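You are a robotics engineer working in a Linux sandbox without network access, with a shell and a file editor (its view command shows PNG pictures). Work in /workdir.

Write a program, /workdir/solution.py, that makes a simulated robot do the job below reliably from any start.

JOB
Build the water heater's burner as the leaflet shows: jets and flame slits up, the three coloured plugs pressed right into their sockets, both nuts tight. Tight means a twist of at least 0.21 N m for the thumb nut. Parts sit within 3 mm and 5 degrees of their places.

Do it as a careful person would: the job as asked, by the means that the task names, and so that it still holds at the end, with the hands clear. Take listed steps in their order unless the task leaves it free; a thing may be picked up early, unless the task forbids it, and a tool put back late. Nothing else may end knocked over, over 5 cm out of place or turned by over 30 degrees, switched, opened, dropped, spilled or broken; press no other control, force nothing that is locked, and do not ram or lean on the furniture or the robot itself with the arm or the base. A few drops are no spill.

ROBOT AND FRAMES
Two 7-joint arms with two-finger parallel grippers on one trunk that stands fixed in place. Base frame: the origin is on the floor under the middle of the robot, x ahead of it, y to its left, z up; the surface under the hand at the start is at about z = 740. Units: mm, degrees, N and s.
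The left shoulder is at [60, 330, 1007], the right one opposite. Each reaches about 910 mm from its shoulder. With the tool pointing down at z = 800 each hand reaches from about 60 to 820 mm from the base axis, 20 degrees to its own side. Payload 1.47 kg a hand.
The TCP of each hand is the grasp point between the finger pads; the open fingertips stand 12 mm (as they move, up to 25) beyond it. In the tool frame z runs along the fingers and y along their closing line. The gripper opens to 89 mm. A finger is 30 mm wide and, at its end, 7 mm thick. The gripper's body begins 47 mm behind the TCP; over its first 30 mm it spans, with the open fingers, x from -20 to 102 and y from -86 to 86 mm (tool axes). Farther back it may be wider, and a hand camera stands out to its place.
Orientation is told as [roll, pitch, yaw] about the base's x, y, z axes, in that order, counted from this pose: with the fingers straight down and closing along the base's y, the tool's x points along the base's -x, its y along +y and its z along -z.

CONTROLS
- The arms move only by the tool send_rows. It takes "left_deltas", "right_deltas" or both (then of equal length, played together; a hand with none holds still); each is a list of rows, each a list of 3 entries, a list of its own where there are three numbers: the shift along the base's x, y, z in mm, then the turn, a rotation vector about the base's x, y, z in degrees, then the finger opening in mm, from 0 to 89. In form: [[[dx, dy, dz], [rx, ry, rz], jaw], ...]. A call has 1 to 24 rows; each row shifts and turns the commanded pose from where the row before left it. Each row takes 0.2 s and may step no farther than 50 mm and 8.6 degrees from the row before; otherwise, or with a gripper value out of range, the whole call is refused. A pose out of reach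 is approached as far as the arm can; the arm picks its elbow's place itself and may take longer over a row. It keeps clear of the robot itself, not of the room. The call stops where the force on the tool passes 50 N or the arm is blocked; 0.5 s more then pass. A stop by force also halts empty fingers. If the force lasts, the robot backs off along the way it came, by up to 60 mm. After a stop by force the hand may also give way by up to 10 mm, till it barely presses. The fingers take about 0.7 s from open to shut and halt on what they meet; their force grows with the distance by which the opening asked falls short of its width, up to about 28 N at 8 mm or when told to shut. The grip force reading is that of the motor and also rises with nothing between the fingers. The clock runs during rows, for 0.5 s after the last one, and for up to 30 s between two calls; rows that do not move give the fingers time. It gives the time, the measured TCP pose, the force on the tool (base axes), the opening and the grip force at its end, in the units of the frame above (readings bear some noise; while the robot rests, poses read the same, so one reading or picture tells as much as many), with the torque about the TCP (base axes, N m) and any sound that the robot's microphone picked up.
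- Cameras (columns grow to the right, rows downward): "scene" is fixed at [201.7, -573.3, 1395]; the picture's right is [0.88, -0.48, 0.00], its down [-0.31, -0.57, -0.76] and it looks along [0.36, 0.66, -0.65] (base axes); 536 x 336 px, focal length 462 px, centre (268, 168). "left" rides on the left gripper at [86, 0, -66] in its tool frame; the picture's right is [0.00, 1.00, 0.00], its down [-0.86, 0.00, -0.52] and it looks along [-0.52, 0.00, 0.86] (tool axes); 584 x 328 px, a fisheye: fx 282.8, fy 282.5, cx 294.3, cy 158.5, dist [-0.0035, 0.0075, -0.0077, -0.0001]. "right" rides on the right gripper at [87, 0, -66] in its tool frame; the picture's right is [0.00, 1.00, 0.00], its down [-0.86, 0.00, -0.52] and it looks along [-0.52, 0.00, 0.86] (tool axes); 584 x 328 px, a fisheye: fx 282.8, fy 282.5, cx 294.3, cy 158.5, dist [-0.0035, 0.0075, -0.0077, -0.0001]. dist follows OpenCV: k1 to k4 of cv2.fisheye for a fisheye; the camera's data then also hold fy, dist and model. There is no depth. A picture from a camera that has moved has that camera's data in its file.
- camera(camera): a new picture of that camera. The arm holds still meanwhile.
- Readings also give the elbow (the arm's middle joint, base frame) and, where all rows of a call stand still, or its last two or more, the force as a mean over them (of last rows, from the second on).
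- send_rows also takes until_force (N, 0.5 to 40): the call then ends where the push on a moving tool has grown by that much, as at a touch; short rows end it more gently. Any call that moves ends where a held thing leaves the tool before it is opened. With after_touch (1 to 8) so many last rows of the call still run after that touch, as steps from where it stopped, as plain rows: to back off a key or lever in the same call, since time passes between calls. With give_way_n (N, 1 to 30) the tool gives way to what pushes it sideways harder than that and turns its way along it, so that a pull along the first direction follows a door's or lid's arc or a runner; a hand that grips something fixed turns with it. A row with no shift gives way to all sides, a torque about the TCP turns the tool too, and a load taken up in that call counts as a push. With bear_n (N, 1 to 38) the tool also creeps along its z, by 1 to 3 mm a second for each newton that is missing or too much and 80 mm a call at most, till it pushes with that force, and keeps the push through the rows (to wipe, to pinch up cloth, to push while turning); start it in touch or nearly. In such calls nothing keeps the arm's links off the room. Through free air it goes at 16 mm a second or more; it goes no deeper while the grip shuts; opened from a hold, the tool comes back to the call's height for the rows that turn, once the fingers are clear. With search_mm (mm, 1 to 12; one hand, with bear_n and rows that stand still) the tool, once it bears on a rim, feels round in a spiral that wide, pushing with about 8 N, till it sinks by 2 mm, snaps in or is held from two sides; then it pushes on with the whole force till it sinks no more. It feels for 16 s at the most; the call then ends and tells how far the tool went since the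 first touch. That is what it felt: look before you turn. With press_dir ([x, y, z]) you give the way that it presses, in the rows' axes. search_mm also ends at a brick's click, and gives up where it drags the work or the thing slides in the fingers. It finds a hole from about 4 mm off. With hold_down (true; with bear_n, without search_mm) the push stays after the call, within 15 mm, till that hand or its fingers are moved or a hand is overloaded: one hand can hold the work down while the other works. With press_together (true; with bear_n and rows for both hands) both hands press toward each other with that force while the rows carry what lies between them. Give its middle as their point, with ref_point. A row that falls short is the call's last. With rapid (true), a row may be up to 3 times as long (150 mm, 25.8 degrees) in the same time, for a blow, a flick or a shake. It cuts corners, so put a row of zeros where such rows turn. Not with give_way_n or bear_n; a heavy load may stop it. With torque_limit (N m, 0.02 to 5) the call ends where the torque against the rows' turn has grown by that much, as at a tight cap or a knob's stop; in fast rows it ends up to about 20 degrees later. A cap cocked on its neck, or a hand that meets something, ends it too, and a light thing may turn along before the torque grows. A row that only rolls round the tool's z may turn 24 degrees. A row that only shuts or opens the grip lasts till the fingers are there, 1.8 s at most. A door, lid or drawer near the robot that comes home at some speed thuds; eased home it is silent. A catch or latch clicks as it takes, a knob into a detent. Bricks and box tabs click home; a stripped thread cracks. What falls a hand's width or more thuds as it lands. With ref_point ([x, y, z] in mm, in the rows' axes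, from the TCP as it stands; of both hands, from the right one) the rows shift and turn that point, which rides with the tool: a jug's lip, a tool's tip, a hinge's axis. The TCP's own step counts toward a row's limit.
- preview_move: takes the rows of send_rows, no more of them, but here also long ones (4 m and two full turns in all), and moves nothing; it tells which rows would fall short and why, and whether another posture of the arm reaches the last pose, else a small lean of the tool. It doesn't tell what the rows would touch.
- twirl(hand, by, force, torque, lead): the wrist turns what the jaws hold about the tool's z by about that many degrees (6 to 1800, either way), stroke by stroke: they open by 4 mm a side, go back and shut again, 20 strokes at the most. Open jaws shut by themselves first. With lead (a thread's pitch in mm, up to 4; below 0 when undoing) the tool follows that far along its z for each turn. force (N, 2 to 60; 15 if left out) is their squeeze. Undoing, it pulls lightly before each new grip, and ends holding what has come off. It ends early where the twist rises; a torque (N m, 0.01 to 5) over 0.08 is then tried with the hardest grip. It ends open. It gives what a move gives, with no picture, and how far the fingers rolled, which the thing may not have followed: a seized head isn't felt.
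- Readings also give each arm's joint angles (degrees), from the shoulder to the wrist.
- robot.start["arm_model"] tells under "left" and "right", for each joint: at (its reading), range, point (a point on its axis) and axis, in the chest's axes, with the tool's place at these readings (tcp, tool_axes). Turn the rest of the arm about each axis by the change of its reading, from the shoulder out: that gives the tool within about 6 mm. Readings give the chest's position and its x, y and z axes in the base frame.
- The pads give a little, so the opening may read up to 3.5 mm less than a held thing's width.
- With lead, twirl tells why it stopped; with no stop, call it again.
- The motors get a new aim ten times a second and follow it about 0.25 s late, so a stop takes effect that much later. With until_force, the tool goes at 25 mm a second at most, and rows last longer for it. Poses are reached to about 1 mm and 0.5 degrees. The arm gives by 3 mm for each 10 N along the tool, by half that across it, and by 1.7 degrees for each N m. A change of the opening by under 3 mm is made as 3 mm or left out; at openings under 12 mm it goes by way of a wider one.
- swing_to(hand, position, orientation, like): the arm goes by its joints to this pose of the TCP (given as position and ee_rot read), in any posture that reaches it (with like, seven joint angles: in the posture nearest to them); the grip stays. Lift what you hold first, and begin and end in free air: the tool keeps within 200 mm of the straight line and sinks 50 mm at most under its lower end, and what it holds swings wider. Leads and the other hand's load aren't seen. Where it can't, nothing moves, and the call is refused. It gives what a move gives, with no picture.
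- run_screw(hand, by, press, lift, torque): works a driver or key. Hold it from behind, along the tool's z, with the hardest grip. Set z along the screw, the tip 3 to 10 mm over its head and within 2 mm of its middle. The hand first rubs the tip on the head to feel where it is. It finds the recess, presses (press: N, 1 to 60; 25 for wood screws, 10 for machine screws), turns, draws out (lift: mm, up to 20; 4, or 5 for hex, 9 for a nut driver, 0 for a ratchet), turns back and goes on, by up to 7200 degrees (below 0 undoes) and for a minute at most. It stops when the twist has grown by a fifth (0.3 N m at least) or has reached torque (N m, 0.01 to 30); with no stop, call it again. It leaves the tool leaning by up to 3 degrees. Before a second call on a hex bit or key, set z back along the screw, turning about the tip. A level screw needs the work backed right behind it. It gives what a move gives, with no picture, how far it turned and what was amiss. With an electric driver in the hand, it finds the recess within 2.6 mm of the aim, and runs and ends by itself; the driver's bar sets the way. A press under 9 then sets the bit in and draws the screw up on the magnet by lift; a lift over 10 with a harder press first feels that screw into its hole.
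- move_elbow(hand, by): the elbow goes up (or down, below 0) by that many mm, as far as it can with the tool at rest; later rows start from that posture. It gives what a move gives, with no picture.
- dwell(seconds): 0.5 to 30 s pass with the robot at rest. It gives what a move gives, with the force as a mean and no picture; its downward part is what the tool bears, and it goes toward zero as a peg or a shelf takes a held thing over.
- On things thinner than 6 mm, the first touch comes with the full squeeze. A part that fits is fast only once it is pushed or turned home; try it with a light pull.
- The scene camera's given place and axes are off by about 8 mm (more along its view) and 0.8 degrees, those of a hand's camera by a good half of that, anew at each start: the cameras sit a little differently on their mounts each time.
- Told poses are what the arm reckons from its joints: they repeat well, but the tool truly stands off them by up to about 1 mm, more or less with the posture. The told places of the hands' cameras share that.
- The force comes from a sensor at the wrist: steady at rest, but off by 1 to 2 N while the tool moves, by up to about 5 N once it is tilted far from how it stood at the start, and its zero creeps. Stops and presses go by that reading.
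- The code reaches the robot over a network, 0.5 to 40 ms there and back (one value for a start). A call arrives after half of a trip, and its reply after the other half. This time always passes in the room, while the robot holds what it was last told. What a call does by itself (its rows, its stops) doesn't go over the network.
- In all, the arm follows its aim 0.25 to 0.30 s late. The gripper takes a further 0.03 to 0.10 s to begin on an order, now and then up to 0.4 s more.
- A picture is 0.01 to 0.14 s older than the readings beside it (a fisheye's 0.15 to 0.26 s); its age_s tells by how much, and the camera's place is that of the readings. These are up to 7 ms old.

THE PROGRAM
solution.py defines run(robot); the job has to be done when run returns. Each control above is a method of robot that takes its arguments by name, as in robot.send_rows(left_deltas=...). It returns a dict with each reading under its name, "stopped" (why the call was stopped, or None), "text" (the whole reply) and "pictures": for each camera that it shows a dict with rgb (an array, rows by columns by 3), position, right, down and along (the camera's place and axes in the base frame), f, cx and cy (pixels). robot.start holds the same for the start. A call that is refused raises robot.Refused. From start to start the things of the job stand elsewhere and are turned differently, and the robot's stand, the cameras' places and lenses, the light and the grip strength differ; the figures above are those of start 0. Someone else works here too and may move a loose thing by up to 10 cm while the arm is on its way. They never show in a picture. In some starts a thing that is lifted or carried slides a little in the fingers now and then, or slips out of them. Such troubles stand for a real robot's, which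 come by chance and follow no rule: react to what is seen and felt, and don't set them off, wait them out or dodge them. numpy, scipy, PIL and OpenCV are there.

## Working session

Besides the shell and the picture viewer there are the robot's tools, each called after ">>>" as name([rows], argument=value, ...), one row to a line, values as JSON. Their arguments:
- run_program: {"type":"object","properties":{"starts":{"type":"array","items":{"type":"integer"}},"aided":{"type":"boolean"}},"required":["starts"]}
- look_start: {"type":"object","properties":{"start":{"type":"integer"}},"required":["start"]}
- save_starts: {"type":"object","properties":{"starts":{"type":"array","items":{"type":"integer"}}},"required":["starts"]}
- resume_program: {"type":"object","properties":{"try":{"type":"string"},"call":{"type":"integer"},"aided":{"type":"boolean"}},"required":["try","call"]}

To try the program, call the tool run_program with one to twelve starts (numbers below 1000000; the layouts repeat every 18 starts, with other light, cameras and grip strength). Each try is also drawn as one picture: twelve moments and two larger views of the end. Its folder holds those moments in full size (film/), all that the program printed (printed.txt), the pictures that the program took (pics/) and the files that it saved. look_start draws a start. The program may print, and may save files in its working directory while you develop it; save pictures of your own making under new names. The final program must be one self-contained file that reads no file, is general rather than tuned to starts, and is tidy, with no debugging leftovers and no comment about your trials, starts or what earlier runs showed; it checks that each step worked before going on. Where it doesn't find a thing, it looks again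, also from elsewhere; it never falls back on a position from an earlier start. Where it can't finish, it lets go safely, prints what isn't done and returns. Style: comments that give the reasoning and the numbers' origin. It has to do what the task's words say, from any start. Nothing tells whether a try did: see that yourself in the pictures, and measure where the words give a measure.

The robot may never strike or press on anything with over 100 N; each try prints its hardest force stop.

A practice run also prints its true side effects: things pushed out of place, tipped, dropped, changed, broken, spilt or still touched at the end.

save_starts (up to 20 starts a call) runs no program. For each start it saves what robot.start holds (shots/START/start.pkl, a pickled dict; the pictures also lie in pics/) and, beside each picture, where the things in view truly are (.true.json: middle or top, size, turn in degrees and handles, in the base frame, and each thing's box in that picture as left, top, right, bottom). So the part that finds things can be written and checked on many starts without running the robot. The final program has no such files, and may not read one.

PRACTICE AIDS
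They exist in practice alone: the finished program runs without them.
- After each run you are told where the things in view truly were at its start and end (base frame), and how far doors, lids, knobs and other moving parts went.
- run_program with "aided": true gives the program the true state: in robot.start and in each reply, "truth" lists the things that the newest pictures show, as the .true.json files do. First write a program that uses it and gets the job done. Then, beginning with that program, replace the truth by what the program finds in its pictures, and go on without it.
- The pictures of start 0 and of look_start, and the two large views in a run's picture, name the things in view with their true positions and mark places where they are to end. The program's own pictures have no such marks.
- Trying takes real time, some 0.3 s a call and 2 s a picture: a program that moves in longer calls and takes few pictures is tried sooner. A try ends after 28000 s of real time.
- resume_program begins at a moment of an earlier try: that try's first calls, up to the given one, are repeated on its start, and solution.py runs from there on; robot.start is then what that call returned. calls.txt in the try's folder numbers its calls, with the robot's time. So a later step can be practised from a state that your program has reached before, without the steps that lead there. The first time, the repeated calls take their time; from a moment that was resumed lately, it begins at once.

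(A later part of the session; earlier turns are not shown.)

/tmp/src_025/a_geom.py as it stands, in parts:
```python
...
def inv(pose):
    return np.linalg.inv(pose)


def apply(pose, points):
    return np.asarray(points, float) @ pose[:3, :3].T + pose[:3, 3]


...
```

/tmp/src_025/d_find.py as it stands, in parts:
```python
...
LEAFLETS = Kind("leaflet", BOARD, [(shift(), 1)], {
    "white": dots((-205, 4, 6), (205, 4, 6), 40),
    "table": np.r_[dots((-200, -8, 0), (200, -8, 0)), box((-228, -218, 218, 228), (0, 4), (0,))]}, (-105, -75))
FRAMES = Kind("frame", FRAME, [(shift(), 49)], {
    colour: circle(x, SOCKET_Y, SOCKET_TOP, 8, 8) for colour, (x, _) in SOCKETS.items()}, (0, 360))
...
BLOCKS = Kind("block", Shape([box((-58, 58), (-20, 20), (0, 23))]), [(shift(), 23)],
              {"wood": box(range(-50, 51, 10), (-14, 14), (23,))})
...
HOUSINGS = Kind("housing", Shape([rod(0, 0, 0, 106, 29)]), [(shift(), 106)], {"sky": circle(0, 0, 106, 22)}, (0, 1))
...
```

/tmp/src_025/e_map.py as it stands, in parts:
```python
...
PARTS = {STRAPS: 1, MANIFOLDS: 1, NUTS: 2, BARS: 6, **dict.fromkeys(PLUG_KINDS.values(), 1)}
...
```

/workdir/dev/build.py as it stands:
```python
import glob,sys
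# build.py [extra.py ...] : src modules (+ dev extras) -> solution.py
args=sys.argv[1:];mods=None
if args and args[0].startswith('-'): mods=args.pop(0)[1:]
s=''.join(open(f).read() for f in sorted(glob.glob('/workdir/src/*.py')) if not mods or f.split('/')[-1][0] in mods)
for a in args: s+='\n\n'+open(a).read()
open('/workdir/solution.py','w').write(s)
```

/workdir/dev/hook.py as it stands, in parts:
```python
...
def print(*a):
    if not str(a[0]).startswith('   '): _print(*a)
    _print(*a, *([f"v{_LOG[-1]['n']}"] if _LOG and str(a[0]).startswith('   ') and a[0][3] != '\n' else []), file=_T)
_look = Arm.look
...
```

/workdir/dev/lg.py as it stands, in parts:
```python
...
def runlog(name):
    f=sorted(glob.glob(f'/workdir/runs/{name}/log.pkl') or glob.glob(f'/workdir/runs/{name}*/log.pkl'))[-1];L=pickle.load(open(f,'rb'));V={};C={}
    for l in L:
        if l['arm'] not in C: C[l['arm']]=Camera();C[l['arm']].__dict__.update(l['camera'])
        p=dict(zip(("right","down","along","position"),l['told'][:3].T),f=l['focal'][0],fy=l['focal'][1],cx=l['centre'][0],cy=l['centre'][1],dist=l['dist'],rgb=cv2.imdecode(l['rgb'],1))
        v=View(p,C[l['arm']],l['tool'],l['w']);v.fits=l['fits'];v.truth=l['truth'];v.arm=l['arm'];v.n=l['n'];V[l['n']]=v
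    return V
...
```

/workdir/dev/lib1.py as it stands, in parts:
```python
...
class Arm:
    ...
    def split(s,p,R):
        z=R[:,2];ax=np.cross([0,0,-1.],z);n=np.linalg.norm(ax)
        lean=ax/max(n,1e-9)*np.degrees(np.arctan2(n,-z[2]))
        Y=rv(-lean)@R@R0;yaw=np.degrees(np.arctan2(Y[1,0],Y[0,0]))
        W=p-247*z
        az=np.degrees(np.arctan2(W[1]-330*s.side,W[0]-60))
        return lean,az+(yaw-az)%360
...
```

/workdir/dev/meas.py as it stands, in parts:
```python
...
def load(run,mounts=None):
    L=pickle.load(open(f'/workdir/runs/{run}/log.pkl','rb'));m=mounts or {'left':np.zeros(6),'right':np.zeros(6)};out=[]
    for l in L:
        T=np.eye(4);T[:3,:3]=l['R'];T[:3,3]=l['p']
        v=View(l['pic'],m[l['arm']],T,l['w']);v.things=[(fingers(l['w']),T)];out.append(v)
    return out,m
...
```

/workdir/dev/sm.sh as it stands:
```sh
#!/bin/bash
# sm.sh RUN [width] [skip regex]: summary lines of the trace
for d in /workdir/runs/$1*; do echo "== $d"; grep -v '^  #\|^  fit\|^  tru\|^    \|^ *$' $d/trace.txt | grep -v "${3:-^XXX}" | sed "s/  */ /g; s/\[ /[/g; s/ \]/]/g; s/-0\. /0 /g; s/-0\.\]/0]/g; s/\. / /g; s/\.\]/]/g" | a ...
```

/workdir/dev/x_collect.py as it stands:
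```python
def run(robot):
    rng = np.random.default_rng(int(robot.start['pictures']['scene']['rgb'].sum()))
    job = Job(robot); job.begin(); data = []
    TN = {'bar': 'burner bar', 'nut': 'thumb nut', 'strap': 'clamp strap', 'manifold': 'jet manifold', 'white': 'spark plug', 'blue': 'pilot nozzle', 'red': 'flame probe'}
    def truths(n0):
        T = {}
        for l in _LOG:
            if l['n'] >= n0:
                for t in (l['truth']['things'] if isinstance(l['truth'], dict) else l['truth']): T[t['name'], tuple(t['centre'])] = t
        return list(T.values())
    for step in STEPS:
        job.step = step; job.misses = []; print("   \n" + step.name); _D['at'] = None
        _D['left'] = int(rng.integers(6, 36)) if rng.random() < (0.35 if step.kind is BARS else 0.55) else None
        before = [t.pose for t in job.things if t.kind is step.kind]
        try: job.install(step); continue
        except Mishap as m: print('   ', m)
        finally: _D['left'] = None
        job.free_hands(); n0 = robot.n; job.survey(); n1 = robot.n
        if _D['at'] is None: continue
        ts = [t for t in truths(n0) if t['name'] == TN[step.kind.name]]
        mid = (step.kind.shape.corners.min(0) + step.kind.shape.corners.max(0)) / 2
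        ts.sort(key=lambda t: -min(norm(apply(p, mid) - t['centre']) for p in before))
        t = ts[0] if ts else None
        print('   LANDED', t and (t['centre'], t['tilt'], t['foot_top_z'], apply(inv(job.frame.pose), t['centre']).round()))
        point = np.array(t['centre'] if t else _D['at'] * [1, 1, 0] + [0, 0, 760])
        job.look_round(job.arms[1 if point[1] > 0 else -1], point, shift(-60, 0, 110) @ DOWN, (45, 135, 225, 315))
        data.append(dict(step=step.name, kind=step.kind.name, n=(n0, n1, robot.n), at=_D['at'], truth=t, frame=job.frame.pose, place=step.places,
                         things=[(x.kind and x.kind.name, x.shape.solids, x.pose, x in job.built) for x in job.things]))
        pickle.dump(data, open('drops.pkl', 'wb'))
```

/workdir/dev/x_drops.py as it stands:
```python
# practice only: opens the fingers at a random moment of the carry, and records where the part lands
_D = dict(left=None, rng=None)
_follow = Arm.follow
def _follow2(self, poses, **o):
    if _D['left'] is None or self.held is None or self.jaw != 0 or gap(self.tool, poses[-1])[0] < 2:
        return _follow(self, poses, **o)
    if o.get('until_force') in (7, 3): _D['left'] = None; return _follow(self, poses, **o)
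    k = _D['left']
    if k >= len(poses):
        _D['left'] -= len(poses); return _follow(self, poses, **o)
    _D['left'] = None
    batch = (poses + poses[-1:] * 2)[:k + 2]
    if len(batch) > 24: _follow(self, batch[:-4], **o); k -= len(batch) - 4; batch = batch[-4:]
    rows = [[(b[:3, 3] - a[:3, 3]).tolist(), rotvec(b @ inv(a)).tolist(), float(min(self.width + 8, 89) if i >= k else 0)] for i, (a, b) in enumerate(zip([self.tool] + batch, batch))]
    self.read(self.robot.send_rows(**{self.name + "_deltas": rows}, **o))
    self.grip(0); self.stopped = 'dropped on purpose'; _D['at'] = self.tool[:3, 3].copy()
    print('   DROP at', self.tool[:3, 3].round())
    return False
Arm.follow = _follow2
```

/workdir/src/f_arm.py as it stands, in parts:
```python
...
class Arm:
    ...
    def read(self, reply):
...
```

>>> run_program(starts=[1,2,3,5,9,22,25,31], aided=true)

```text
start 1: the program ran to its end; ended at 751 s after 488 calls; force stops 0; side effects: none; picture: runs/026_start1/film.png
truly, at the start (base frame, mm): burner frame middle [552.0, -51.0, 794.0], turned -109.0 degrees; jet manifold middle [743.0, -78.0, 753.0], turned 58.0 degrees; burner bar middle [540.0, 213.0, 775.0], turned -85.0 degrees; burner bar middle [543.0, 179.0, 775.0], turned -85.0 degrees; burner bar middle [546.0, 146.0, 775.0], turned -85.0 degrees; burner bar middle [633.0, -224.0, 775.0], turned -90.0 degrees; burner bar middle [633.0, -258.0, 775.0], turned -90.0 degrees; burner bar middle [633.0, -292.0, 775.0], turned -90.0 degrees; clamp strap middle [841.0, -50.0, 756.0], turned -90.0 degrees; thumb nut middle [657.0, 288.0, 747.0], turned 1.0 degrees; thumb nut middle [713.0, 58.0, 747.0], turned -78.0 degrees; pilot nozzle middle [823.0, -241.0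, 747.0], turned 150.0 degrees; spark plug middle [713.0, -212.0, 747.0], turned 90.0 degrees; flame probe middle [514.0, -263.0, 747.0], turned 146.0 degrees; slotted block middle [543.0, 179.0, 751.0], turned -85.0 degrees; pepper pot middle [438.0, 315.0, 769.0], turned 90.0 degrees
truly, at the end (base frame, mm): burner frame middle [552.0, -51.0, 794.0], turned -109.0 degrees; jet manifold middle [568.0, -57.0, 757.0], turned 71.0 degrees; burner bar middle [573.0, -42.0, 799.0], turned -109.0 degrees; burner bar middle [583.0, -14.0, 799.0], turned -109.0 degrees; burner bar middle [593.0, 14.0, 799.0], turned -109.0 degrees; burner bar middle [564.0, -71.0, 799.0], turned -109.0 degrees; burner bar middle [553.0, -99.0, 799.0], turned -109.0 degrees; burner bar middle [633.0, -292.0, 775.0], turned -90.0 degrees; clamp strap middle [841.0, -50.0, 756.0], turned -90.0 degrees; thumb nut middle [657.0, 288.0, 747.0], turned 1.0 degrees; thumb nut middle [713.0, 58.0, 747.0], turned -78.0 degrees; pilot nozzle middle [494.0, -31.0, 807.0], turned 133.0 degrees; spark plug middle [507.0, 7.0, 807.0], turned 134.0 degrees; flame probe middle [481.0, -69.0, 807.0], turned -120.0 degrees; slotted block middle [633.0, -258.0, 751.0], turned -90.0 degrees; probe block middle [748.0, -250.0, 751.0], turned -90.0 degrees
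IndexError('string index out of range') ['print:1579']
real s 544

start 2: the program ran to its end; ended at 186 s after 101 calls; force stops 0; side effects: none; picture: runs/026_start2/film.png
truly, at the start (base frame, mm): burner frame middle [485.0, -97.0, 794.0], turned -173.0 degrees; jet manifold middle [669.0, -28.0, 753.0], turned -101.0 degrees; burner bar middle [506.0, 125.0, 775.0], turned -86.0 degrees; burner bar middle [508.0, 91.0, 775.0], turned -86.0 degrees; burner bar middle [510.0, 57.0, 775.0], turned -86.0 degrees; burner bar middle [491.0, -244.0, 775.0], turned -69.0 degrees; burner bar middle [503.0, -276.0, 775.0], turned -69.0 degrees; burner bar middle [515.0, -308.0, 775.0], turned -69.0 degrees; clamp strap middle [792.0, -39.0, 756.0], turned -86.0 degrees; thumb nut middle [619.0, 119.0, 747.0], turned 140.0 degrees; thumb nut middle [608.0, 55.0, 747.0], turned -53.0 degrees; pilot nozzle middle [630.0, -321.0, 747.0], turned 72.0 degrees; spark plug middle [779.0, -276.0, 747.0], turned 175.0 degrees; flame probe middle [729.0, -169.0, 747.0], turned 118.0 degrees; filter housing middle [553.0, -400.0, 793.0], turned 90.0 degrees; slotted block middle [503.0, -276.0, 751.0], turned -69.0 degrees
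truly, at the end (base frame, mm): burner frame middle [485.0, -97.0, 794.0], turned -173.0 degrees; jet manifold middle [509.0, -102.0, 765.0], turned -159.0 degrees; burner bar middle [506.0, 125.0, 775.0], turned -86.0 degrees; burner bar middle [508.0, 91.0, 775.0], turned -86.0 degrees; burner bar middle [510.0, 57.0, 775.0], turned -86.0 degrees; burner bar middle [491.0, -244.0, 775.0], turned -69.0 degrees; burner bar middle [503.0, -276.0, 775.0], turned -69.0 degrees; burner bar middle [515.0, -308.0, 775.0], turned -69.0 degrees; clamp strap middle [792.0, -39.0, 756.0], turned -86.0 degrees; thumb nut middle [619.0, 119.0, 747.0], turned 140.0 degrees; thumb nut middle [608.0, 55.0, 747.0], turned -53.0 degrees; pilot nozzle middle [630.0, -321.0, 747.0], turned 72.0 degrees; spark plug middle [779.0, -276.0, 747.0], turned 175.0 degrees; flame probe middle [729.0, -169.0, 747.0], turned 118.0 degrees; slotted block middle [503.0, -276.0, 751.0], turned -69.0 degrees; slotted block middle [508.0, 91.0, 751.0], turned -86.0 degrees
IndexError('string index out of range') ['print:1579']
real s 217

start 3: the program ran to its end; ended at 557 s after 346 calls; force stops 0; side effects: none; picture: runs/026_start3/film.png
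truly, at the start (base frame, mm): burner frame middle [502.0, 25.0, 794.0], turned 8.0 degrees; jet manifold middle [730.0, 50.0, 753.0], turned -90.0 degrees; burner bar middle [536.0, 297.0, 775.0], turned -72.0 degrees; burner bar middle [546.0, 265.0, 775.0], turned -72.0 degrees; burner bar middle [556.0, 232.0, 775.0], turned -72.0 degrees; burner bar middle [528.0, -118.0, 775.0], turned -78.0 degrees; burner bar middle [535.0, -151.0, 775.0], turned -78.0 degrees; burner bar middle [542.0, -184.0, 775.0], turned -78.0 degrees; clamp strap middle [786.0, 58.0, 756.0], turned -95.0 degrees; thumb nut middle [795.0, 306.0, 747.0], turned -2.0 degrees; thumb nut middle [721.0, 206.0, 747.0], turned -66.0 degrees; pilot nozzle middle [685.0, -52.0, 747.0], turned 89.0 degrees; spark plug middle [644.0, -146.0, 747.0], turned -142.0 degrees; flame probe middle [683.0, 58.0, 747.0], turned 132.0 degrees; filter housing middle [553.0, -300.0, 793.0], turned 90.0 degrees; slotted block middle [535.0, -151.0, 751.0], turned -78.0 degrees
truly, at the end (base frame, mm): burner frame middle [502.0, 25.0, 794.0], turned 7.0 degrees; jet manifold middle [499.0, 43.0, 757.0], turned 7.0 degrees; burner bar middle [536.0, 297.0, 775.0], turned -72.0 degrees; burner bar middle [546.0, 265.0, 775.0], turned -72.0 degrees; burner bar middle [556.0, 232.0, 775.0], turned -72.0 degrees; burner bar middle [527.0, -117.0, 775.0], turned -78.0 degrees; burner bar middle [534.0, -150.0, 775.0], turned -78.0 degrees; burner bar middle [542.0, -184.0, 775.0], turned -78.0 degrees; clamp strap middle [786.0, 58.0, 756.0], turned -95.0 degrees; thumb nut middle [795.0, 306.0, 747.0], turned -2.0 degrees; thumb nut middle [721.0, 206.0, 747.0], turned -66.0 degrees; pilot nozzle middle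 [510.0, -36.0, 807.0], turned -115.0 degrees; spark plug middle [470.0, -41.0, 807.0], turned -4.0 degrees; flame probe middle [549.0, -31.0, 807.0], turned 2.0 degrees; slotted block middle [535.0, -151.0, 751.0], turned -78.0 degrees; filter housing middle [553.0, -300.0, 793.0], turned 90.0 degrees
IndexError('string index out of range') ['print:1579']
real s 415

start 5: the program ran to its end; ended at 181 s after 96 calls; force stops 0; side effects: none; picture: runs/026_start5/film.png
truly, at the start (base frame, mm): burner frame middle [428.0, -113.0, 794.0], turned 22.0 degrees; jet manifold middle [679.0, -95.0, 753.0], turned -91.0 degrees; burner bar middle [444.0, 151.0, 775.0], turned -117.0 degrees; burner bar middle [429.0, 120.0, 775.0], turned -117.0 degrees; burner bar middle [413.0, 90.0, 775.0], turned -117.0 degrees; burner bar middle [437.0, -272.0, 775.0], turned -87.0 degrees; burner bar middle [438.0, -306.0, 775.0], turned -87.0 degrees; burner bar middle [440.0, -340.0, 775.0], turned -87.0 degrees; clamp strap middle [731.0, -173.0, 756.0], turned -90.0 degrees; thumb nut middle [688.0, 155.0, 747.0], turned 124.0 degrees; thumb nut middle [577.0, 83.0, 747.0], turned 162.0 degrees; pilot nozzle middle [609.0, -92.0, 747.0], turned 77.0 degrees; spark plug middle [641.0, -220.0, 747.0], turned 11.0 degrees; flame probe middle [631.0, -24.0, 747.0], turned 104.0 degrees; slotted block middle [429.0, 120.0, 751.0], turned -117.0 degrees; vinegar bottle middle [448.0, 260.0, 793.0], turned -90.0 degrees
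truly, at the end (base frame, mm): burner frame middle [428.0, -113.0, 794.0], turned 22.0 degrees; jet manifold middle [678.0, -95.0, 753.0], turned -92.0 degrees; burner bar middle [444.0, 151.0, 775.0], turned -117.0 degrees; burner bar middle [429.0, 120.0, 775.0], turned -117.0 degrees; burner bar middle [413.0, 90.0, 775.0], turned -117.0 degrees; burner bar middle [437.0, -272.0, 775.0], turned -87.0 degrees; burner bar middle [438.0, -306.0, 775.0], turned -87.0 degrees; burner bar middle [440.0, -340.0, 775.0], turned -87.0 degrees; clamp strap middle [731.0, -173.0, 756.0], turned -90.0 degrees; thumb nut middle [688.0, 155.0, 747.0], turned 124.0 degrees; thumb nut middle [577.0, 83.0, 747.0], turned 162.0 degrees; pilot nozzle middle [609.0, -92.0, 747.0], turned 77.0 degrees; spark plug middle [641.0, -220.0, 747.0], turned 11.0 degrees; flame probe middle [631.0, -24.0, 747.0], turned 104.0 degrees; strap rest middle [731.0, -173.0, 746.0], turned -90.0 degrees; burner leaflet middle [885.0, -80.0, 873.0], turned -93.0 degrees
IndexError('string index out of range') ['print:1579']
real s 203

start 9: the program ran to its end; ended at 240 s after 134 calls; force stops 0; side effects: none; picture: runs/026_start9/film.png
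truly, at the start (base frame, mm): burner frame middle [605.0, -100.0, 794.0], turned -90.0 degrees; jet manifold middle [717.0, -104.0, 753.0], turned -91.0 degrees; burner bar middle [573.0, 171.0, 775.0], turned -116.0 degrees; burner bar middle [558.0, 141.0, 775.0], turned -116.0 degrees; burner bar middle [543.0, 111.0, 775.0], turned -116.0 degrees; burner bar middle [595.0, -318.0, 775.0], turned -97.0 degrees; burner bar middle [591.0, -351.0, 775.0], turned -97.0 degrees; burner bar middle [587.0, -385.0, 775.0], turned -97.0 degrees; clamp strap middle [782.0, -75.0, 756.0], turned -94.0 degrees; thumb nut middle [698.0, 120.0, 747.0], turned -55.0 degrees; thumb nut middle [664.0, 62.0, 747.0], turned -173.0 degrees; pilot nozzle middle [624.0, -257.0, 747.0], turned 175.0 degrees; spark plug middle [799.0, -251.0, 747.0], turned -55.0 degrees; flame probe middle [784.0, -354.0, 747.0], turned 177.0 degrees; cruet handle middle [593.0, 425.0, 826.0], turned 90.0 degrees; cruet stand middle [448.0, 425.0, 756.0], turned -90.0 degrees
truly, at the end (base frame, mm): burner frame middle [605.0, -100.0, 794.0], turned -90.0 degrees; jet manifold middle [622.0, -99.0, 757.0], turned 90.0 degrees; burner bar middle [573.0, 171.0, 775.0], turned -116.0 degrees; burner bar middle [558.0, 141.0, 775.0], turned -116.0 degrees; burner bar middle [543.0, 111.0, 775.0], turned -116.0 degrees; burner bar middle [595.0, -318.0, 775.0], turned -97.0 degrees; burner bar middle [591.0, -351.0, 775.0], turned -97.0 degrees; burner bar middle [587.0, -385.0, 775.0], turned -97.0 degrees; clamp strap middle [782.0, -75.0, 756.0], turned -94.0 degrees; thumb nut middle [698.0, 120.0, 747.0], turned -55.0 degrees; thumb nut middle [664.0, 62.0, 747.0], turned -173.0 degrees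; pilot nozzle middle [624.0, -257.0, 747.0], turned 175.0 degrees; spark plug middle [752.0, -169.0, 748.0], turned -140.0 degrees; flame probe middle [784.0, -354.0, 747.0], turned 177.0 degrees; strap rest middle [782.0, -75.0, 746.0], turned -94.0 degrees; probe block middle [698.0, -300.0, 751.0], turned -90.0 degrees
IndexError('string index out of range') ['print:1579']
real s 232

start 22: the program ran to its end; ended at 342 s after 209 calls; force stops 0; side effects: none; picture: runs/026_start22/film.png
truly, at the start (base frame, mm): burner frame middle [517.0, -166.0, 794.0], turned 18.0 degrees; jet manifold middle [736.0, -140.0, 753.0], turned -94.0 degrees; burner bar middle [474.0, 86.0, 775.0], turned -115.0 degrees; burner bar middle [459.0, 55.0, 775.0], turned -115.0 degrees; burner bar middle [445.0, 25.0, 775.0], turned -115.0 degrees; burner bar middle [596.0, -371.0, 775.0], turned -90.0 degrees; burner bar middle [596.0, -405.0, 775.0], turned -90.0 degrees; burner bar middle [596.0, -439.0, 775.0], turned -90.0 degrees; clamp strap middle [807.0, -147.0, 756.0], turned -89.0 degrees; thumb nut middle [615.0, 87.0, 747.0], turned 53.0 degrees; thumb nut middle [702.0, 27.0, 747.0], turned 86.0 degrees; pilot nozzle middle [769.0, -309.0, 747.0], turned -8.0 degrees; spark plug middle [857.0, -389.0, 747.0], turned 146.0 degrees; flame probe middle [761.0, -379.0, 747.0], turned 106.0 degrees; filter housing middle [553.0, -500.0, 793.0], turned 90.0 degrees; slotted block middle [596.0, -405.0, 751.0], turned -90.0 degrees
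truly, at the end (base frame, mm): burner frame middle [517.0, -166.0, 794.0], turned 18.0 degrees; jet manifold middle [512.0, -149.0, 757.0], turned -162.0 degrees; burner bar middle [474.0, 86.0, 775.0], turned -115.0 degrees; burner bar middle [459.0, 55.0, 775.0], turned -115.0 degrees; burner bar middle [445.0, 25.0, 775.0], turned -115.0 degrees; burner bar middle [596.0, -371.0, 775.0], turned -90.0 degrees; burner bar middle [596.0, -405.0, 775.0], turned -90.0 degrees; burner bar middle [596.0, -439.0, 775.0], turned -90.0 degrees; clamp strap middle [807.0, -147.0, 756.0], turned -89.0 degrees; thumb nut middle [615.0, 87.0, 747.0], turned 53.0 degrees; thumb nut middle [702.0, 27.0, 747.0], turned 86.0 degrees; pilot nozzle middle [691.0, -256.0, 748.0], turned 5.0 degrees; spark plug middle [497.0, -236.0, 807.0], turned 8.0 degrees; flame probe middle [761.0, -379.0, 747.0], turned 106.0 degrees; probe block middle [698.0, -350.0, 751.0], turned -90.0 degrees; strap rest middle [807.0, -147.0, 746.0], turned -89.0 degrees
IndexError('string index out of range') ['print:1579']
real s 295

start 25: the program ran to its end; ended at 191 s after 101 calls; force stops 0; side effects: none; picture: runs/026_start25/film.png
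truly, at the start (base frame, mm): burner frame middle [525.0, 51.0, 794.0], turned -85.0 degrees; jet manifold middle [657.0, 77.0, 753.0], turned -78.0 degrees; burner bar middle [521.0, 296.0, 775.0], turned -117.0 degrees; burner bar middle [506.0, 265.0, 775.0], turned -117.0 degrees; burner bar middle [490.0, 235.0, 775.0], turned -117.0 degrees; burner bar middle [480.0, -154.0, 775.0], turned -91.0 degrees; burner bar middle [479.0, -188.0, 775.0], turned -91.0 degrees; burner bar middle [479.0, -222.0, 775.0], turned -91.0 degrees; clamp strap middle [734.0, 54.0, 756.0], turned -89.0 degrees; thumb nut middle [730.0, 253.0, 747.0], turned 88.0 degrees; thumb nut middle [605.0, 255.0, 747.0], turned 87.0 degrees; pilot nozzle middle [731.0, -123.0, 747.0], turned -53.0 degrees; spark plug middle [748.0, -215.0, 747.0], turned -38.0 degrees; flame probe middle [625.0, -244.0, 747.0], turned 4.0 degrees; slotted block middle [479.0, -188.0, 751.0], turned -91.0 degrees; filter housing middle [503.0, -300.0, 793.0], turned 90.0 degrees
truly, at the end (base frame, mm): burner frame middle [525.0, 51.0, 794.0], turned -85.0 degrees; jet manifold middle [677.0, 100.0, 749.0], turned -70.0 degrees; burner bar middle [521.0, 296.0, 775.0], turned -117.0 degrees; burner bar middle [506.0, 265.0, 775.0], turned -117.0 degrees; burner bar middle [490.0, 235.0, 775.0], turned -117.0 degrees; burner bar middle [480.0, -154.0, 775.0], turned -91.0 degrees; burner bar middle [479.0, -188.0, 775.0], turned -91.0 degrees; burner bar middle [479.0, -222.0, 775.0], turned -91.0 degrees; clamp strap middle [734.0, 54.0, 756.0], turned -89.0 degrees; thumb nut middle [730.0, 253.0, 747.0], turned 88.0 degrees; thumb nut middle [605.0, 255.0, 747.0], turned 87.0 degrees; pilot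 nozzle middle [731.0, -123.0, 747.0], turned -53.0 degrees; spark plug middle [748.0, -215.0, 747.0], turned -38.0 degrees; flame probe middle [625.0, -244.0, 747.0], turned 4.0 degrees; strap rest middle [734.0, 54.0, 746.0], turned -89.0 degrees; probe block middle [648.0, -150.0, 751.0], turned -90.0 degrees
IndexError('string index out of range') ['print:1579']
real s 214

start 31: the program ran to its end; ended at 395 s after 238 calls; force stops 0; side effects: none; picture: runs/026_start31/film.png
truly, at the start (base frame, mm): burner frame middle [571.0, -44.0, 794.0], turned -86.0 degrees; jet manifold middle [680.0, -50.0, 753.0], turned -90.0 degrees; burner bar middle [436.0, 208.0, 775.0], turned -102.0 degrees; burner bar middle [429.0, 174.0, 775.0], turned -102.0 degrees; burner bar middle [422.0, 141.0, 775.0], turned -102.0 degrees; burner bar middle [416.0, -143.0, 775.0], turned -88.0 degrees; burner bar middle [417.0, -177.0, 775.0], turned -88.0 degrees; burner bar middle [418.0, -211.0, 775.0], turned -88.0 degrees; clamp strap middle [743.0, -5.0, 756.0], turned -85.0 degrees; thumb nut middle [700.0, 178.0, 747.0], turned 115.0 degrees; thumb nut middle [561.0, 138.0, 747.0], turned 67.0 degrees; pilot nozzle middle [684.0, -254.0, 747.0], turned -90.0 degrees; spark plug middle [764.0, -320.0, 747.0], turned 56.0 degrees; flame probe middle [741.0, -213.0, 747.0], turned 34.0 degrees; slotted block middle [429.0, 174.0, 751.0], turned -102.0 degrees; vinegar bottle middle [448.0, 310.0, 793.0], turned -90.0 degrees
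truly, at the end (base frame, mm): burner frame middle [571.0, -44.0, 794.0], turned -86.0 degrees; jet manifold middle [590.0, -43.0, 757.0], turned 94.0 degrees; burner bar middle [436.0, 208.0, 775.0], turned -102.0 degrees; burner bar middle [429.0, 174.0, 775.0], turned -102.0 degrees; burner bar middle [422.0, 141.0, 775.0], turned -102.0 degrees; burner bar middle [416.0, -143.0, 775.0], turned -88.0 degrees; burner bar middle [417.0, -177.0, 775.0], turned -88.0 degrees; burner bar middle [418.0, -211.0, 775.0], turned -88.0 degrees; clamp strap middle [743.0, -5.0, 756.0], turned -85.0 degrees; thumb nut middle [700.0, 178.0, 747.0], turned 115.0 degrees; thumb nut middle [561.0, 138.0, 747.0], turned 67.0 degrees; pilot nozzle middle [393.0, 59.0, 748.0], turned 155.0 degrees; spark plug middle [508.0, -8.0, 807.0], turned 167.0 degrees; flame probe middle [741.0, -213.0, 747.0], turned 34.0 degrees; slotted block middle [417.0, -177.0, 751.0], turned -88.0 degrees; slotted block middle [429.0, 174.0, 751.0], turned -102.0 degrees
IndexError('string index out of range') ['print:1579']
real s 324
```

```bash
cd /workdir && sed -i "s/a\[0\]\[3\] != /a[0][3:4] != /" dev/hook.py && sed -i "s/before = \[t.pose for t in job.things if t.kind is step.kind\]/before = [t.pose for t in job.things if t.kind is step.kind] + [shift()]/" dev/x_collect.py && python3 dev/build.py dev/x_drops.py dev/x_collect.py dev/hook.py && python3 -c "import solution" && dev/sm.sh 026_start1 300 held | tail -7
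```

```text
bar 2 | pick [1 0.4 0.3] 0.3 0.44 v368 | touch -0.9 v382 | confirm [0.5 0.3 1] [0.8 -0.2 0.3] 0.75 v397
bar 3 | pick [0.8 0.5 -0.1] 0.1 0.38 v403 | touch 0.0 v417 | confirm [0.7 0.5 0.8] [0.6 -0.5 0.1] 0.75 v432
bar 4 | pick [0.2 0.9 -0.1] 0.1 0.5 v439 | touch -1.4 v453 | confirm [1 -0.3 -0.7] [-0.2 -1.4 0] 0.78 v465
bar 5 | pick [-0.4 -0.1 -0.4] 0.0 0.48 v471 | DROP at [554 -100 863] v485
IndexError('string index out of range') ['print:1579']
real s 544
```

>>> run_program(starts=[1,2,3,5,9,22,25,31], aided=true)

```text
start 1: the program ran to its end; ended at 1440 s after 864 calls; force stops 0; side effects: none; picture: runs/027_start1/film.png
truly, at the start (base frame, mm): burner frame middle [552.0, -51.0, 794.0], turned -109.0 degrees; jet manifold middle [743.0, -78.0, 753.0], turned 58.0 degrees; burner bar middle [540.0, 213.0, 775.0], turned -85.0 degrees; burner bar middle [543.0, 179.0, 775.0], turned -85.0 degrees; burner bar middle [546.0, 146.0, 775.0], turned -85.0 degrees; burner bar middle [633.0, -224.0, 775.0], turned -90.0 degrees; burner bar middle [633.0, -258.0, 775.0], turned -90.0 degrees; burner bar middle [633.0, -292.0, 775.0], turned -90.0 degrees; clamp strap middle [841.0, -50.0, 756.0], turned -90.0 degrees; thumb nut middle [657.0, 288.0, 747.0], turned 1.0 degrees; thumb nut middle [713.0, 58.0, 747.0], turned -78.0 degrees; pilot nozzle middle [823.0, -241.0, 747.0], turned 150.0 degrees; spark plug middle [713.0, -212.0, 747.0], turned 90.0 degrees; flame probe middle [514.0, -263.0, 747.0], turned 146.0 degrees; slotted block middle [543.0, 179.0, 751.0], turned -85.0 degrees; pepper pot middle [438.0, 315.0, 769.0], turned 90.0 degrees
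truly, at the end (base frame, mm): burner frame middle [552.0, -51.0, 794.0], turned -109.0 degrees; jet manifold middle [569.0, -57.0, 757.0], turned 71.0 degrees; burner bar middle [573.0, -42.0, 799.0], turned -109.0 degrees; burner bar middle [583.0, -14.0, 799.0], turned -109.0 degrees; burner bar middle [593.0, 14.0, 799.0], turned -109.0 degrees; burner bar middle [564.0, -71.0, 799.0], turned -109.0 degrees; burner bar middle [554.0, -99.0, 799.0], turned -109.0 degrees; burner bar middle [553.0, -296.0, 746.0], turned 89.0 degrees; clamp strap middle [569.0, -58.0, 832.0], turned -109.0 degrees; thumb nut middle [657.0, 288.0, 747.0], turned 1.0 degrees; thumb nut middle [531.0, -163.0, 843.0], turned -160.0 degrees; pilot nozzle middle [494.0, -30.0, 807.0], turned 128.0 degrees; spark plug middle [508.0, 7.0, 807.0], turned 146.0 degrees; flame probe middle [481.0, -68.0, 807.0], turned -140.0 degrees; slotted block middle [633.0, -258.0, 751.0], turned -90.0 degrees; filter housing middle [603.0, -400.0, 793.0], turned 90.0 degrees
real s 1104

start 2: the program ran to its end; ended at 1968 s after 1036 calls; force stops 0; side effects: none; picture: runs/027_start2/film.png
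truly, at the start (base frame, mm): burner frame middle [485.0, -97.0, 794.0], turned -173.0 degrees; jet manifold middle [669.0, -28.0, 753.0], turned -101.0 degrees; burner bar middle [506.0, 125.0, 775.0], turned -86.0 degrees; burner bar middle [508.0, 91.0, 775.0], turned -86.0 degrees; burner bar middle [510.0, 57.0, 775.0], turned -86.0 degrees; burner bar middle [491.0, -244.0, 775.0], turned -69.0 degrees; burner bar middle [503.0, -276.0, 775.0], turned -69.0 degrees; burner bar middle [515.0, -308.0, 775.0], turned -69.0 degrees; clamp strap middle [792.0, -39.0, 756.0], turned -86.0 degrees; thumb nut middle [619.0, 119.0, 747.0], turned 140.0 degrees; thumb nut middle [608.0, 55.0, 747.0], turned -53.0 degrees; pilot nozzle middle [630.0, -321.0, 747.0], turned 72.0 degrees; spark plug middle [779.0, -276.0, 747.0], turned 175.0 degrees; flame probe middle [729.0, -169.0, 747.0], turned 118.0 degrees; filter housing middle [553.0, -400.0, 793.0], turned 90.0 degrees; slotted block middle [503.0, -276.0, 751.0], turned -69.0 degrees
truly, at the end (base frame, mm): burner frame middle [485.0, -98.0, 794.0], turned -174.0 degrees; jet manifold middle [501.0, -110.0, 764.0], turned -157.0 degrees; burner bar middle [471.0, -117.0, 799.0], turned -174.0 degrees; burner bar middle [502.0, -114.0, 799.0], turned -174.0 degrees; burner bar middle [560.0, -108.0, 802.0], turned -174.0 degrees; burner bar middle [426.0, -133.0, 780.0], turned -86.0 degrees; burner bar middle [503.0, -276.0, 775.0], turned -69.0 degrees; burner bar middle [360.0, -303.0, 767.0], turned 0.0 degrees; clamp strap middle [725.0, -9.0, 744.0], turned -92.0 degrees; thumb nut middle [374.0, -128.0, 843.0], turned -34.0 degrees; thumb nut middle [599.0, -103.0, 843.0], turned 179.0 degrees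; pilot nozzle middle [478.0, -37.0, 807.0], turned 122.0 degrees; spark plug middle [517.0, -32.0, 807.0], turned 11.0 degrees; flame probe middle [549.0, -117.0, 752.0], turned -58.0 degrees; slotted block middle [503.0, -276.0, 751.0], turned -69.0 degrees; slotted block middle [508.0, 91.0, 751.0], turned -86.0 degrees
real s 1421

start 3: the program ran to its end; ended at 1445 s after 834 calls; force stops 0; side effects: none; picture: runs/027_start3/film.png
truly, at the start (base frame, mm): burner frame middle [502.0, 25.0, 794.0], turned 8.0 degrees; jet manifold middle [730.0, 50.0, 753.0], turned -90.0 degrees; burner bar middle [536.0, 297.0, 775.0], turned -72.0 degrees; burner bar middle [546.0, 265.0, 775.0], turned -72.0 degrees; burner bar middle [556.0, 232.0, 775.0], turned -72.0 degrees; burner bar middle [528.0, -118.0, 775.0], turned -78.0 degrees; burner bar middle [535.0, -151.0, 775.0], turned -78.0 degrees; burner bar middle [542.0, -184.0, 775.0], turned -78.0 degrees; clamp strap middle [786.0, 58.0, 756.0], turned -95.0 degrees; thumb nut middle [795.0, 306.0, 747.0], turned -2.0 degrees; thumb nut middle [721.0, 206.0, 747.0], turned -66.0 degrees; pilot nozzle middle [685.0, -52.0, 747.0], turned 89.0 degrees; spark plug middle [644.0, -146.0, 747.0], turned -142.0 degrees; flame probe middle [683.0, 58.0, 747.0], turned 132.0 degrees; filter housing middle [553.0, -300.0, 793.0], turned 90.0 degrees; slotted block middle [535.0, -151.0, 751.0], turned -78.0 degrees
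truly, at the end (base frame, mm): burner frame middle [502.0, 25.0, 794.0], turned 8.0 degrees; jet manifold middle [500.0, 43.0, 757.0], turned 8.0 degrees; burner bar middle [535.0, 297.0, 775.0], turned -72.0 degrees; burner bar middle [574.0, 53.0, 799.0], turned 8.0 degrees; burner bar middle [545.0, 49.0, 799.0], turned 8.0 degrees; burner bar middle [455.0, 37.0, 799.0], turned 8.0 degrees; burner bar middle [599.0, -73.0, 759.0], turned -131.0 degrees; burner bar middle [515.0, 45.0, 799.0], turned 8.0 degrees; clamp strap middle [422.0, -211.0, 744.0], turned -59.0 degrees; thumb nut middle [795.0, 306.0, 747.0], turned -2.0 degrees; thumb nut middle [612.0, 58.0, 843.0], turned -23.0 degrees; pilot nozzle middle [511.0, -35.0, 807.0], turned -114.0 degrees; spark plug middle [471.0, -41.0, 807.0], turned -143.0 degrees; flame probe middle [683.0, 58.0, 747.0], turned 132.0 degrees; strap rest middle [786.0, 58.0, 746.0], turned -95.0 degrees; slotted block middle [546.0, 265.0, 751.0], turned -72.0 degrees
real s 1085

start 5: the program ran to its end; ended at 1541 s after 797 calls; force stops 0; side effects: none; picture: runs/027_start5/film.png
truly, at the start (base frame, mm): burner frame middle [428.0, -113.0, 794.0], turned 22.0 degrees; jet manifold middle [679.0, -95.0, 753.0], turned -91.0 degrees; burner bar middle [444.0, 151.0, 775.0], turned -117.0 degrees; burner bar middle [429.0, 120.0, 775.0], turned -117.0 degrees; burner bar middle [413.0, 90.0, 775.0], turned -117.0 degrees; burner bar middle [437.0, -272.0, 775.0], turned -87.0 degrees; burner bar middle [438.0, -306.0, 775.0], turned -87.0 degrees; burner bar middle [440.0, -340.0, 775.0], turned -87.0 degrees; clamp strap middle [731.0, -173.0, 756.0], turned -90.0 degrees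; thumb nut middle [688.0, 155.0, 747.0], turned 124.0 degrees; thumb nut middle [577.0, 83.0, 747.0], turned 162.0 degrees; pilot nozzle middle [609.0, -92.0, 747.0], turned 77.0 degrees; spark plug middle [641.0, -220.0, 747.0], turned 11.0 degrees; flame probe middle [631.0, -24.0, 747.0], turned 104.0 degrees; slotted block middle [429.0, 120.0, 751.0], turned -117.0 degrees; vinegar bottle middle [448.0, 260.0, 793.0], turned -90.0 degrees
truly, at the end (base frame, mm): burner frame middle [426.0, -113.0, 794.0], turned 22.0 degrees; jet manifold middle [418.0, -97.0, 757.0], turned 22.0 degrees; burner bar middle [469.0, 185.0, 746.0], turned 64.0 degrees; burner bar middle [405.0, -103.0, 799.0], turned -158.0 degrees; burner bar middle [378.0, -114.0, 799.0], turned -158.0 degrees; burner bar middle [461.0, -80.0, 799.0], turned -158.0 degrees; burner bar middle [488.0, -68.0, 799.0], turned 22.0 degrees; burner bar middle [440.0, -340.0, 775.0], turned -87.0 degrees; clamp strap middle [732.0, -174.0, 756.0], turned -91.0 degrees; thumb nut middle [523.0, -54.0, 843.0], turned -165.0 degrees; thumb nut middle [314.0, -140.0, 843.0], turned -174.0 degrees; pilot nozzle middle [449.0, -170.0, 807.0], turned 19.0 degrees; spark plug middle [412.0, -185.0, 807.0], turned -36.0 degrees; flame probe middle [552.0, -192.0, 748.0], turned 46.0 degrees; slotted block middle [429.0, 120.0, 751.0], turned -116.0 degrees; strap rest middle [731.0, -173.0, 746.0], turned -90.0 degrees
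real s 1118

start 9: the program ran to its end; ended at 1470 s after 862 calls; force stops 0; side effects: bn nut0 on the floor; picture: runs/027_start9/film.png
truly, at the start (base frame, mm): burner frame middle [605.0, -100.0, 794.0], turned -90.0 degrees; jet manifold middle [717.0, -104.0, 753.0], turned -91.0 degrees; burner bar middle [573.0, 171.0, 775.0], turned -116.0 degrees; burner bar middle [558.0, 141.0, 775.0], turned -116.0 degrees; burner bar middle [543.0, 111.0, 775.0], turned -116.0 degrees; burner bar middle [595.0, -318.0, 775.0], turned -97.0 degrees; burner bar middle [591.0, -351.0, 775.0], turned -97.0 degrees; burner bar middle [587.0, -385.0, 775.0], turned -97.0 degrees; clamp strap middle [782.0, -75.0, 756.0], turned -94.0 degrees; thumb nut middle [698.0, 120.0, 747.0], turned -55.0 degrees; thumb nut middle [664.0, 62.0, 747.0], turned -173.0 degrees; pilot nozzle middle [624.0, -257.0, 747.0], turned 175.0 degrees; spark plug middle [799.0, -251.0, 747.0], turned -55.0 degrees; flame probe middle [784.0, -354.0, 747.0], turned 177.0 degrees; cruet handle middle [593.0, 425.0, 826.0], turned 90.0 degrees; cruet stand middle [448.0, 425.0, 756.0], turned -90.0 degrees
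truly, at the end (base frame, mm): burner frame middle [606.0, -99.0, 794.0], turned -90.0 degrees; jet manifold middle [623.0, -99.0, 757.0], turned 89.0 degrees; burner bar middle [623.0, -54.0, 799.0], turned 90.0 degrees; burner bar middle [558.0, 141.0, 775.0], turned -116.0 degrees; burner bar middle [543.0, 50.0, 748.0], turned -90.0 degrees; burner bar middle [624.0, -84.0, 799.0], turned -90.0 degrees; burner bar middle [623.0, -114.0, 799.0], turned -91.0 degrees; burner bar middle [623.0, -144.0, 799.0], turned -90.0 degrees; clamp strap middle [433.0, -4.0, 751.0], turned -90.0 degrees; thumb nut middle [624.0, 14.0, 843.0], turned 96.0 degrees; pilot nozzle middle [545.0, -98.0, 807.0], turned 78.0 degrees; spark plug middle [691.0, -124.0, 747.0], turned -15.0 degrees; flame probe middle [544.0, -138.0, 807.0], turned -116.0 degrees; cruet stand middle [448.0, 425.0, 756.0], turned -90.0 degrees; cruet handle middle [593.0, 425.0, 826.0], turned 90.0 degrees; filter housing middle [553.0, -450.0, 793.0], turned 90.0 degrees
real s 1108

start 22: the program ran to its end; ended at 1740 s after 922 calls; force stops 0; side effects: none; picture: runs/027_start22/film.png
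truly, at the start (base frame, mm): burner frame middle [517.0, -166.0, 794.0], turned 18.0 degrees; jet manifold middle [736.0, -140.0, 753.0], turned -94.0 degrees; burner bar middle [474.0, 86.0, 775.0], turned -115.0 degrees; burner bar middle [459.0, 55.0, 775.0], turned -115.0 degrees; burner bar middle [445.0, 25.0, 775.0], turned -115.0 degrees; burner bar middle [596.0, -371.0, 775.0], turned -90.0 degrees; burner bar middle [596.0, -405.0, 775.0], turned -90.0 degrees; burner bar middle [596.0, -439.0, 775.0], turned -90.0 degrees; clamp strap middle [807.0, -147.0, 756.0], turned -89.0 degrees; thumb nut middle [615.0, 87.0, 747.0], turned 53.0 degrees; thumb nut middle [702.0, 27.0, 747.0], turned 86.0 degrees; pilot nozzle middle [769.0, -309.0, 747.0], turned -8.0 degrees; spark plug middle [857.0, -389.0, 747.0], turned 146.0 degrees; flame probe middle [761.0, -379.0, 747.0], turned 106.0 degrees; filter housing middle [553.0, -500.0, 793.0], turned 90.0 degrees; slotted block middle [596.0, -405.0, 751.0], turned -90.0 degrees
truly, at the end (base frame, mm): burner frame middle [516.0, -165.0, 794.0], turned 18.0 degrees; jet manifold middle [511.0, -148.0, 757.0], turned -162.0 degrees; burner bar middle [497.0, -153.0, 799.0], turned -162.0 degrees; burner bar middle [468.0, -162.0, 799.0], turned -162.0 degrees; burner bar middle [440.0, -172.0, 799.0], turned -162.0 degrees; burner bar middle [525.0, -144.0, 799.0], turned 18.0 degrees; burner bar middle [554.0, -135.0, 799.0], turned 18.0 degrees; burner bar middle [582.0, -125.0, 799.0], turned 18.0 degrees; clamp strap middle [512.0, -148.0, 832.0], turned 18.0 degrees; thumb nut middle [615.0, 87.0, 747.0], turned 53.0 degrees; thumb nut middle [619.0, -113.0, 843.0], turned 48.0 degrees; pilot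 nozzle middle [723.0, -254.0, 748.0], turned 0.0 degrees; spark plug middle [497.0, -236.0, 807.0], turned -13.0 degrees; flame probe middle [582.0, -271.0, 748.0], turned -18.0 degrees; filter housing middle [553.0, -500.0, 793.0], turned 90.0 degrees; cruet stand middle [448.0, 375.0, 756.0], turned -90.0 degrees
real s 1279

start 25: the program ran to its end; ended at 1899 s after 967 calls; force stops 0; side effects: none; picture: runs/027_start25/film.png
truly, at the start (base frame, mm): burner frame middle [525.0, 51.0, 794.0], turned -85.0 degrees; jet manifold middle [657.0, 77.0, 753.0], turned -78.0 degrees; burner bar middle [521.0, 296.0, 775.0], turned -117.0 degrees; burner bar middle [506.0, 265.0, 775.0], turned -117.0 degrees; burner bar middle [490.0, 235.0, 775.0], turned -117.0 degrees; burner bar middle [480.0, -154.0, 775.0], turned -91.0 degrees; burner bar middle [479.0, -188.0, 775.0], turned -91.0 degrees; burner bar middle [479.0, -222.0, 775.0], turned -91.0 degrees; clamp strap middle [734.0, 54.0, 756.0], turned -89.0 degrees; thumb nut middle [730.0, 253.0, 747.0], turned 88.0 degrees; thumb nut middle [605.0, 255.0, 747.0], turned 87.0 degrees; pilot nozzle middle [731.0, -123.0, 747.0], turned -53.0 degrees; spark plug middle [748.0, -215.0, 747.0], turned -38.0 degrees; flame probe middle [625.0, -244.0, 747.0], turned 4.0 degrees; slotted block middle [479.0, -188.0, 751.0], turned -91.0 degrees; filter housing middle [503.0, -300.0, 793.0], turned 90.0 degrees
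truly, at the end (base frame, mm): burner frame middle [524.0, 51.0, 794.0], turned -85.0 degrees; jet manifold middle [672.0, 89.0, 749.0], turned -78.0 degrees; burner bar middle [521.0, 296.0, 775.0], turned -117.0 degrees; burner bar middle [409.0, -130.0, 746.0], turned -2.0 degrees; burner bar middle [543.0, 38.0, 799.0], turned -85.0 degrees; burner bar middle [533.0, 7.0, 793.0], turned -85.0 degrees; burner bar middle [537.0, 98.0, 799.0], turned -85.0 degrees; burner bar middle [541.0, 68.0, 799.0], turned -85.0 degrees; clamp strap middle [542.0, 54.0, 832.0], turned 95.0 degrees; thumb nut middle [531.0, 165.0, 843.0], turned 66.0 degrees; thumb nut middle [552.0, -60.0, 843.0], turned -28.0 degrees; pilot nozzle middle [756.0, -157.0, 748.0], turned 38.0 degrees; flame probe middle [622.0, -244.0, 748.0], turned 95.0 degrees; probe block middle [648.0, -150.0, 751.0], turned -90.0 degrees; slotted block middle [479.0, -188.0, 751.0], turned -91.0 degrees; filter housing middle [593.0, -300.0, 793.0], turned 90.0 degrees
real s 1462

start 31: the program ran to its end; ended at 1625 s after 847 calls; force stops 0; side effects: none; picture: runs/027_start31/film.png
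truly, at the start (base frame, mm): burner frame middle [571.0, -44.0, 794.0], turned -86.0 degrees; jet manifold middle [680.0, -50.0, 753.0], turned -90.0 degrees; burner bar middle [436.0, 208.0, 775.0], turned -102.0 degrees; burner bar middle [429.0, 174.0, 775.0], turned -102.0 degrees; burner bar middle [422.0, 141.0, 775.0], turned -102.0 degrees; burner bar middle [416.0, -143.0, 775.0], turned -88.0 degrees; burner bar middle [417.0, -177.0, 775.0], turned -88.0 degrees; burner bar middle [418.0, -211.0, 775.0], turned -88.0 degrees; clamp strap middle [743.0, -5.0, 756.0], turned -85.0 degrees; thumb nut middle [700.0, 178.0, 747.0], turned 115.0 degrees; thumb nut middle [561.0, 138.0, 747.0], turned 67.0 degrees; pilot nozzle middle [684.0, -254.0, 747.0], turned -90.0 degrees; spark plug middle [764.0, -320.0, 747.0], turned 56.0 degrees; flame probe middle [741.0, -213.0, 747.0], turned 34.0 degrees; slotted block middle [429.0, 174.0, 751.0], turned -102.0 degrees; vinegar bottle middle [448.0, 310.0, 793.0], turned -90.0 degrees
truly, at the end (base frame, mm): burner frame middle [570.0, -45.0, 794.0], turned -87.0 degrees; jet manifold middle [588.0, -44.0, 757.0], turned 93.0 degrees; burner bar middle [379.0, 251.0, 760.0], turned 146.0 degrees; burner bar middle [588.0, -29.0, 799.0], turned -87.0 degrees; burner bar middle [482.0, 73.0, 748.0], turned 3.0 degrees; burner bar middle [585.0, 2.0, 799.0], turned 93.0 degrees; burner bar middle [589.0, -58.0, 799.0], turned -87.0 degrees; burner bar middle [592.0, -119.0, 799.0], turned -87.0 degrees; clamp strap middle [588.0, -44.0, 832.0], turned -87.0 degrees; thumb nut middle [594.0, -156.0, 843.0], turned -136.0 degrees; thumb nut middle [582.0, 69.0, 843.0], turned -2.0 degrees; pilot nozzle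 middle [410.0, 27.0, 748.0], turned -107.0 degrees; spark plug middle [764.0, -320.0, 747.0], turned 56.0 degrees; flame probe middle [511.0, -88.0, 807.0], turned 103.0 degrees; probe block middle [648.0, -250.0, 751.0], turned -90.0 degrees; slotted block middle [417.0, -177.0, 751.0], turned -88.0 degrees
real s 1251
```

```bash
cd /workdir && cat > dev/drops.py <<'E'
exec(open('/workdir/dev/lg.py').read().split("if __name__")[0])
KINDS={k.name:k for k in [FRAMES,*PARTS,LEAFLETS,BLOCKS,HOUSINGS]}
def drops(pat='027'):
    for f in sorted(glob.glob(f'/workdir/runs/{pat}*/drops.pkl')):
        for i,d in enumerate(pickle.load(open(f,'rb'))):
            d['run']=f.split('/')[-2];d['id']=d['run'].split('start')[1]+'.'+str(i);yield d
_V={}
def views_of(d):
    if d['run'] not in _V: _V.clear();_V[d['run']]=runlog(d['run'])
    V=_V[d['run']];n0,n1,n2=d['n']
    return [V[n] for n in sorted(V) if n0<=n<=n1][-18:],[V[n] for n in sorted(V) if n1<n<=n2]
E
python3 - <<'E'
exec(open('/workdir/dev/drops.py').read())
for d in sorted(drops(),key=lambda d:d['kind']):
    t=d['truth'];at=apply(inv(d['frame']),d['at']).round().astype(int)
    if t: print(d['id'],d['step'],'drop',at.tolist(),'land',apply(inv(d['frame']),t['centre']).round().astype(int).tolist(),'tilt',t['tilt'],'z',[int(z-740) for z in t['foot_top_z']])
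    else: print(d['id'],d['step'],'drop',at.tolist(),None)
E
dev/sm.sh 027 400 held | grep -v DROP | grep -i "did not\|not \|no free" | cut -c1-260
```

```text
1.0 bar 5 drop [44, -1, 123] land [44, 0, 59] tilt 0 z [32, 87]
1.1 bar 6 drop [101, 28, 196] land [231, 63, 6] tilt 90 z [0, 12]
2.2 bar 1 drop [-76, 1, 179] land [-75, 1, 62] tilt 4 z [31, 94]
2.3 bar 3 drop [-16, 0, 179] land [-75, 1, 62] tilt 4 z [31, 93]
2.4 bar 5 drop [43, 9, 196] land [-75, 1, 62] tilt 4 z [31, 93]
22.2 bar 2 drop [-46, 1, 175] land [-46, 1, 59] tilt 0 z [32, 87]
22.3 bar 6 drop [73, 1, 150] land [74, 1, 59] tilt 0 z [32, 87]
25.4 bar 1 drop [-7, -20, 195] land [48, -25, 57] tilt 39 z [1, 113]
25.5 bar 3 drop [-13, -20, 145] land [48, -25, 57] tilt 39 z [1, 113]
25.6 bar 6 drop [63, -59, 174] land [172, -150, 6] tilt 90 z [0, 12]
3.0 bar 1 drop [8, -163, 125] land [5, -161, 35] tilt 0 z [8, 63]
3.1 bar 3 drop [-8, -61, 194] land [83, -127, 19] tilt 90 z [0, 37]
31.1 bar 1 drop [-124, -62, 193] land [-123, -98, 8] tilt 89 z [0, 17]
31.2 bar 4 drop [15, 1, 170] land [-123, -98, 8] tilt 89 z [0, 17]
31.3 bar 5 drop [-258, -137, 125] land [-123, -98, 8] tilt 89 z [0, 17]
5.1 bar 1 drop [64, 177, 109] land [69, 172, 35] tilt 0 z [8, 63]
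9.1 bar 1 drop [-157, -49, 190] land [-147, -82, 8] tilt 86 z [0, 17]
22.0 blue plug drop [172, -143, 59] land [170, -161, 8] tilt 90 z [-1, 16]
25.2 blue plug drop [179, 150, 170] land [230, 194, 8] tilt 90 z [-3, 18]
31.0 blue plug drop [-77, -128, 170] land [-82, -174, 8] tilt 90 z [-3, 18]
2.0 jet manifold drop [15, 1, 170] land [-28, -4, 25] tilt 9 z [4, 46]
25.0 jet manifold drop [-5, 78, 130] land [-23, 132, 9] tilt 90 z [0, 18]
22.4 thumb nut 1 drop [235, 113, 74] land [217, 101, 7] tilt 180 z [0, 14]
3.3 thumb nut 1 drop [206, 119, 116] land [327, 223, 7] tilt 0 z [0, 14]
9.3 thumb nut 2 drop [-67, -266, 260] land [399, -486, -733] tilt 180 z [-740, -726]
2.1 red plug drop [-36, -47, 159] land [-63, 9, 12] tilt 90 z [1, 22]
22.1 red plug drop [51, -100, 166] land [30, -136, 8] tilt 90 z [-3, 18]
25.3 red plug drop [287, 31, 110] land [305, 52, 8] tilt 90 z [-1, 16]
5.0 red plug drop [82, -79, 160] land [86, -137, 8] tilt 90 z [-3, 18]
2.5 clamp strap drop [-256, -122, 110] land [-249, -77, 4] tilt 180 z [0, 9]
3.2 clamp strap drop [-113, -240, 58] land [-110, -241, 4] tilt 0 z [0, 9]
5.2 clamp strap drop [244, -225, 84] land [260, -188, 16] tilt 0 z [12, 21]
9.2 clamp strap drop [-99, -174, 62] land [-95, -191, 11] tilt 90 z [0, 22]
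25.1 white plug drop [19, -27, 162] land [-34, 12, 11] tilt 90 z [1, 22]
9.0 white plug drop [51, 52, 137] land [26, 67, 7] tilt 90 z [-1, 16]
```

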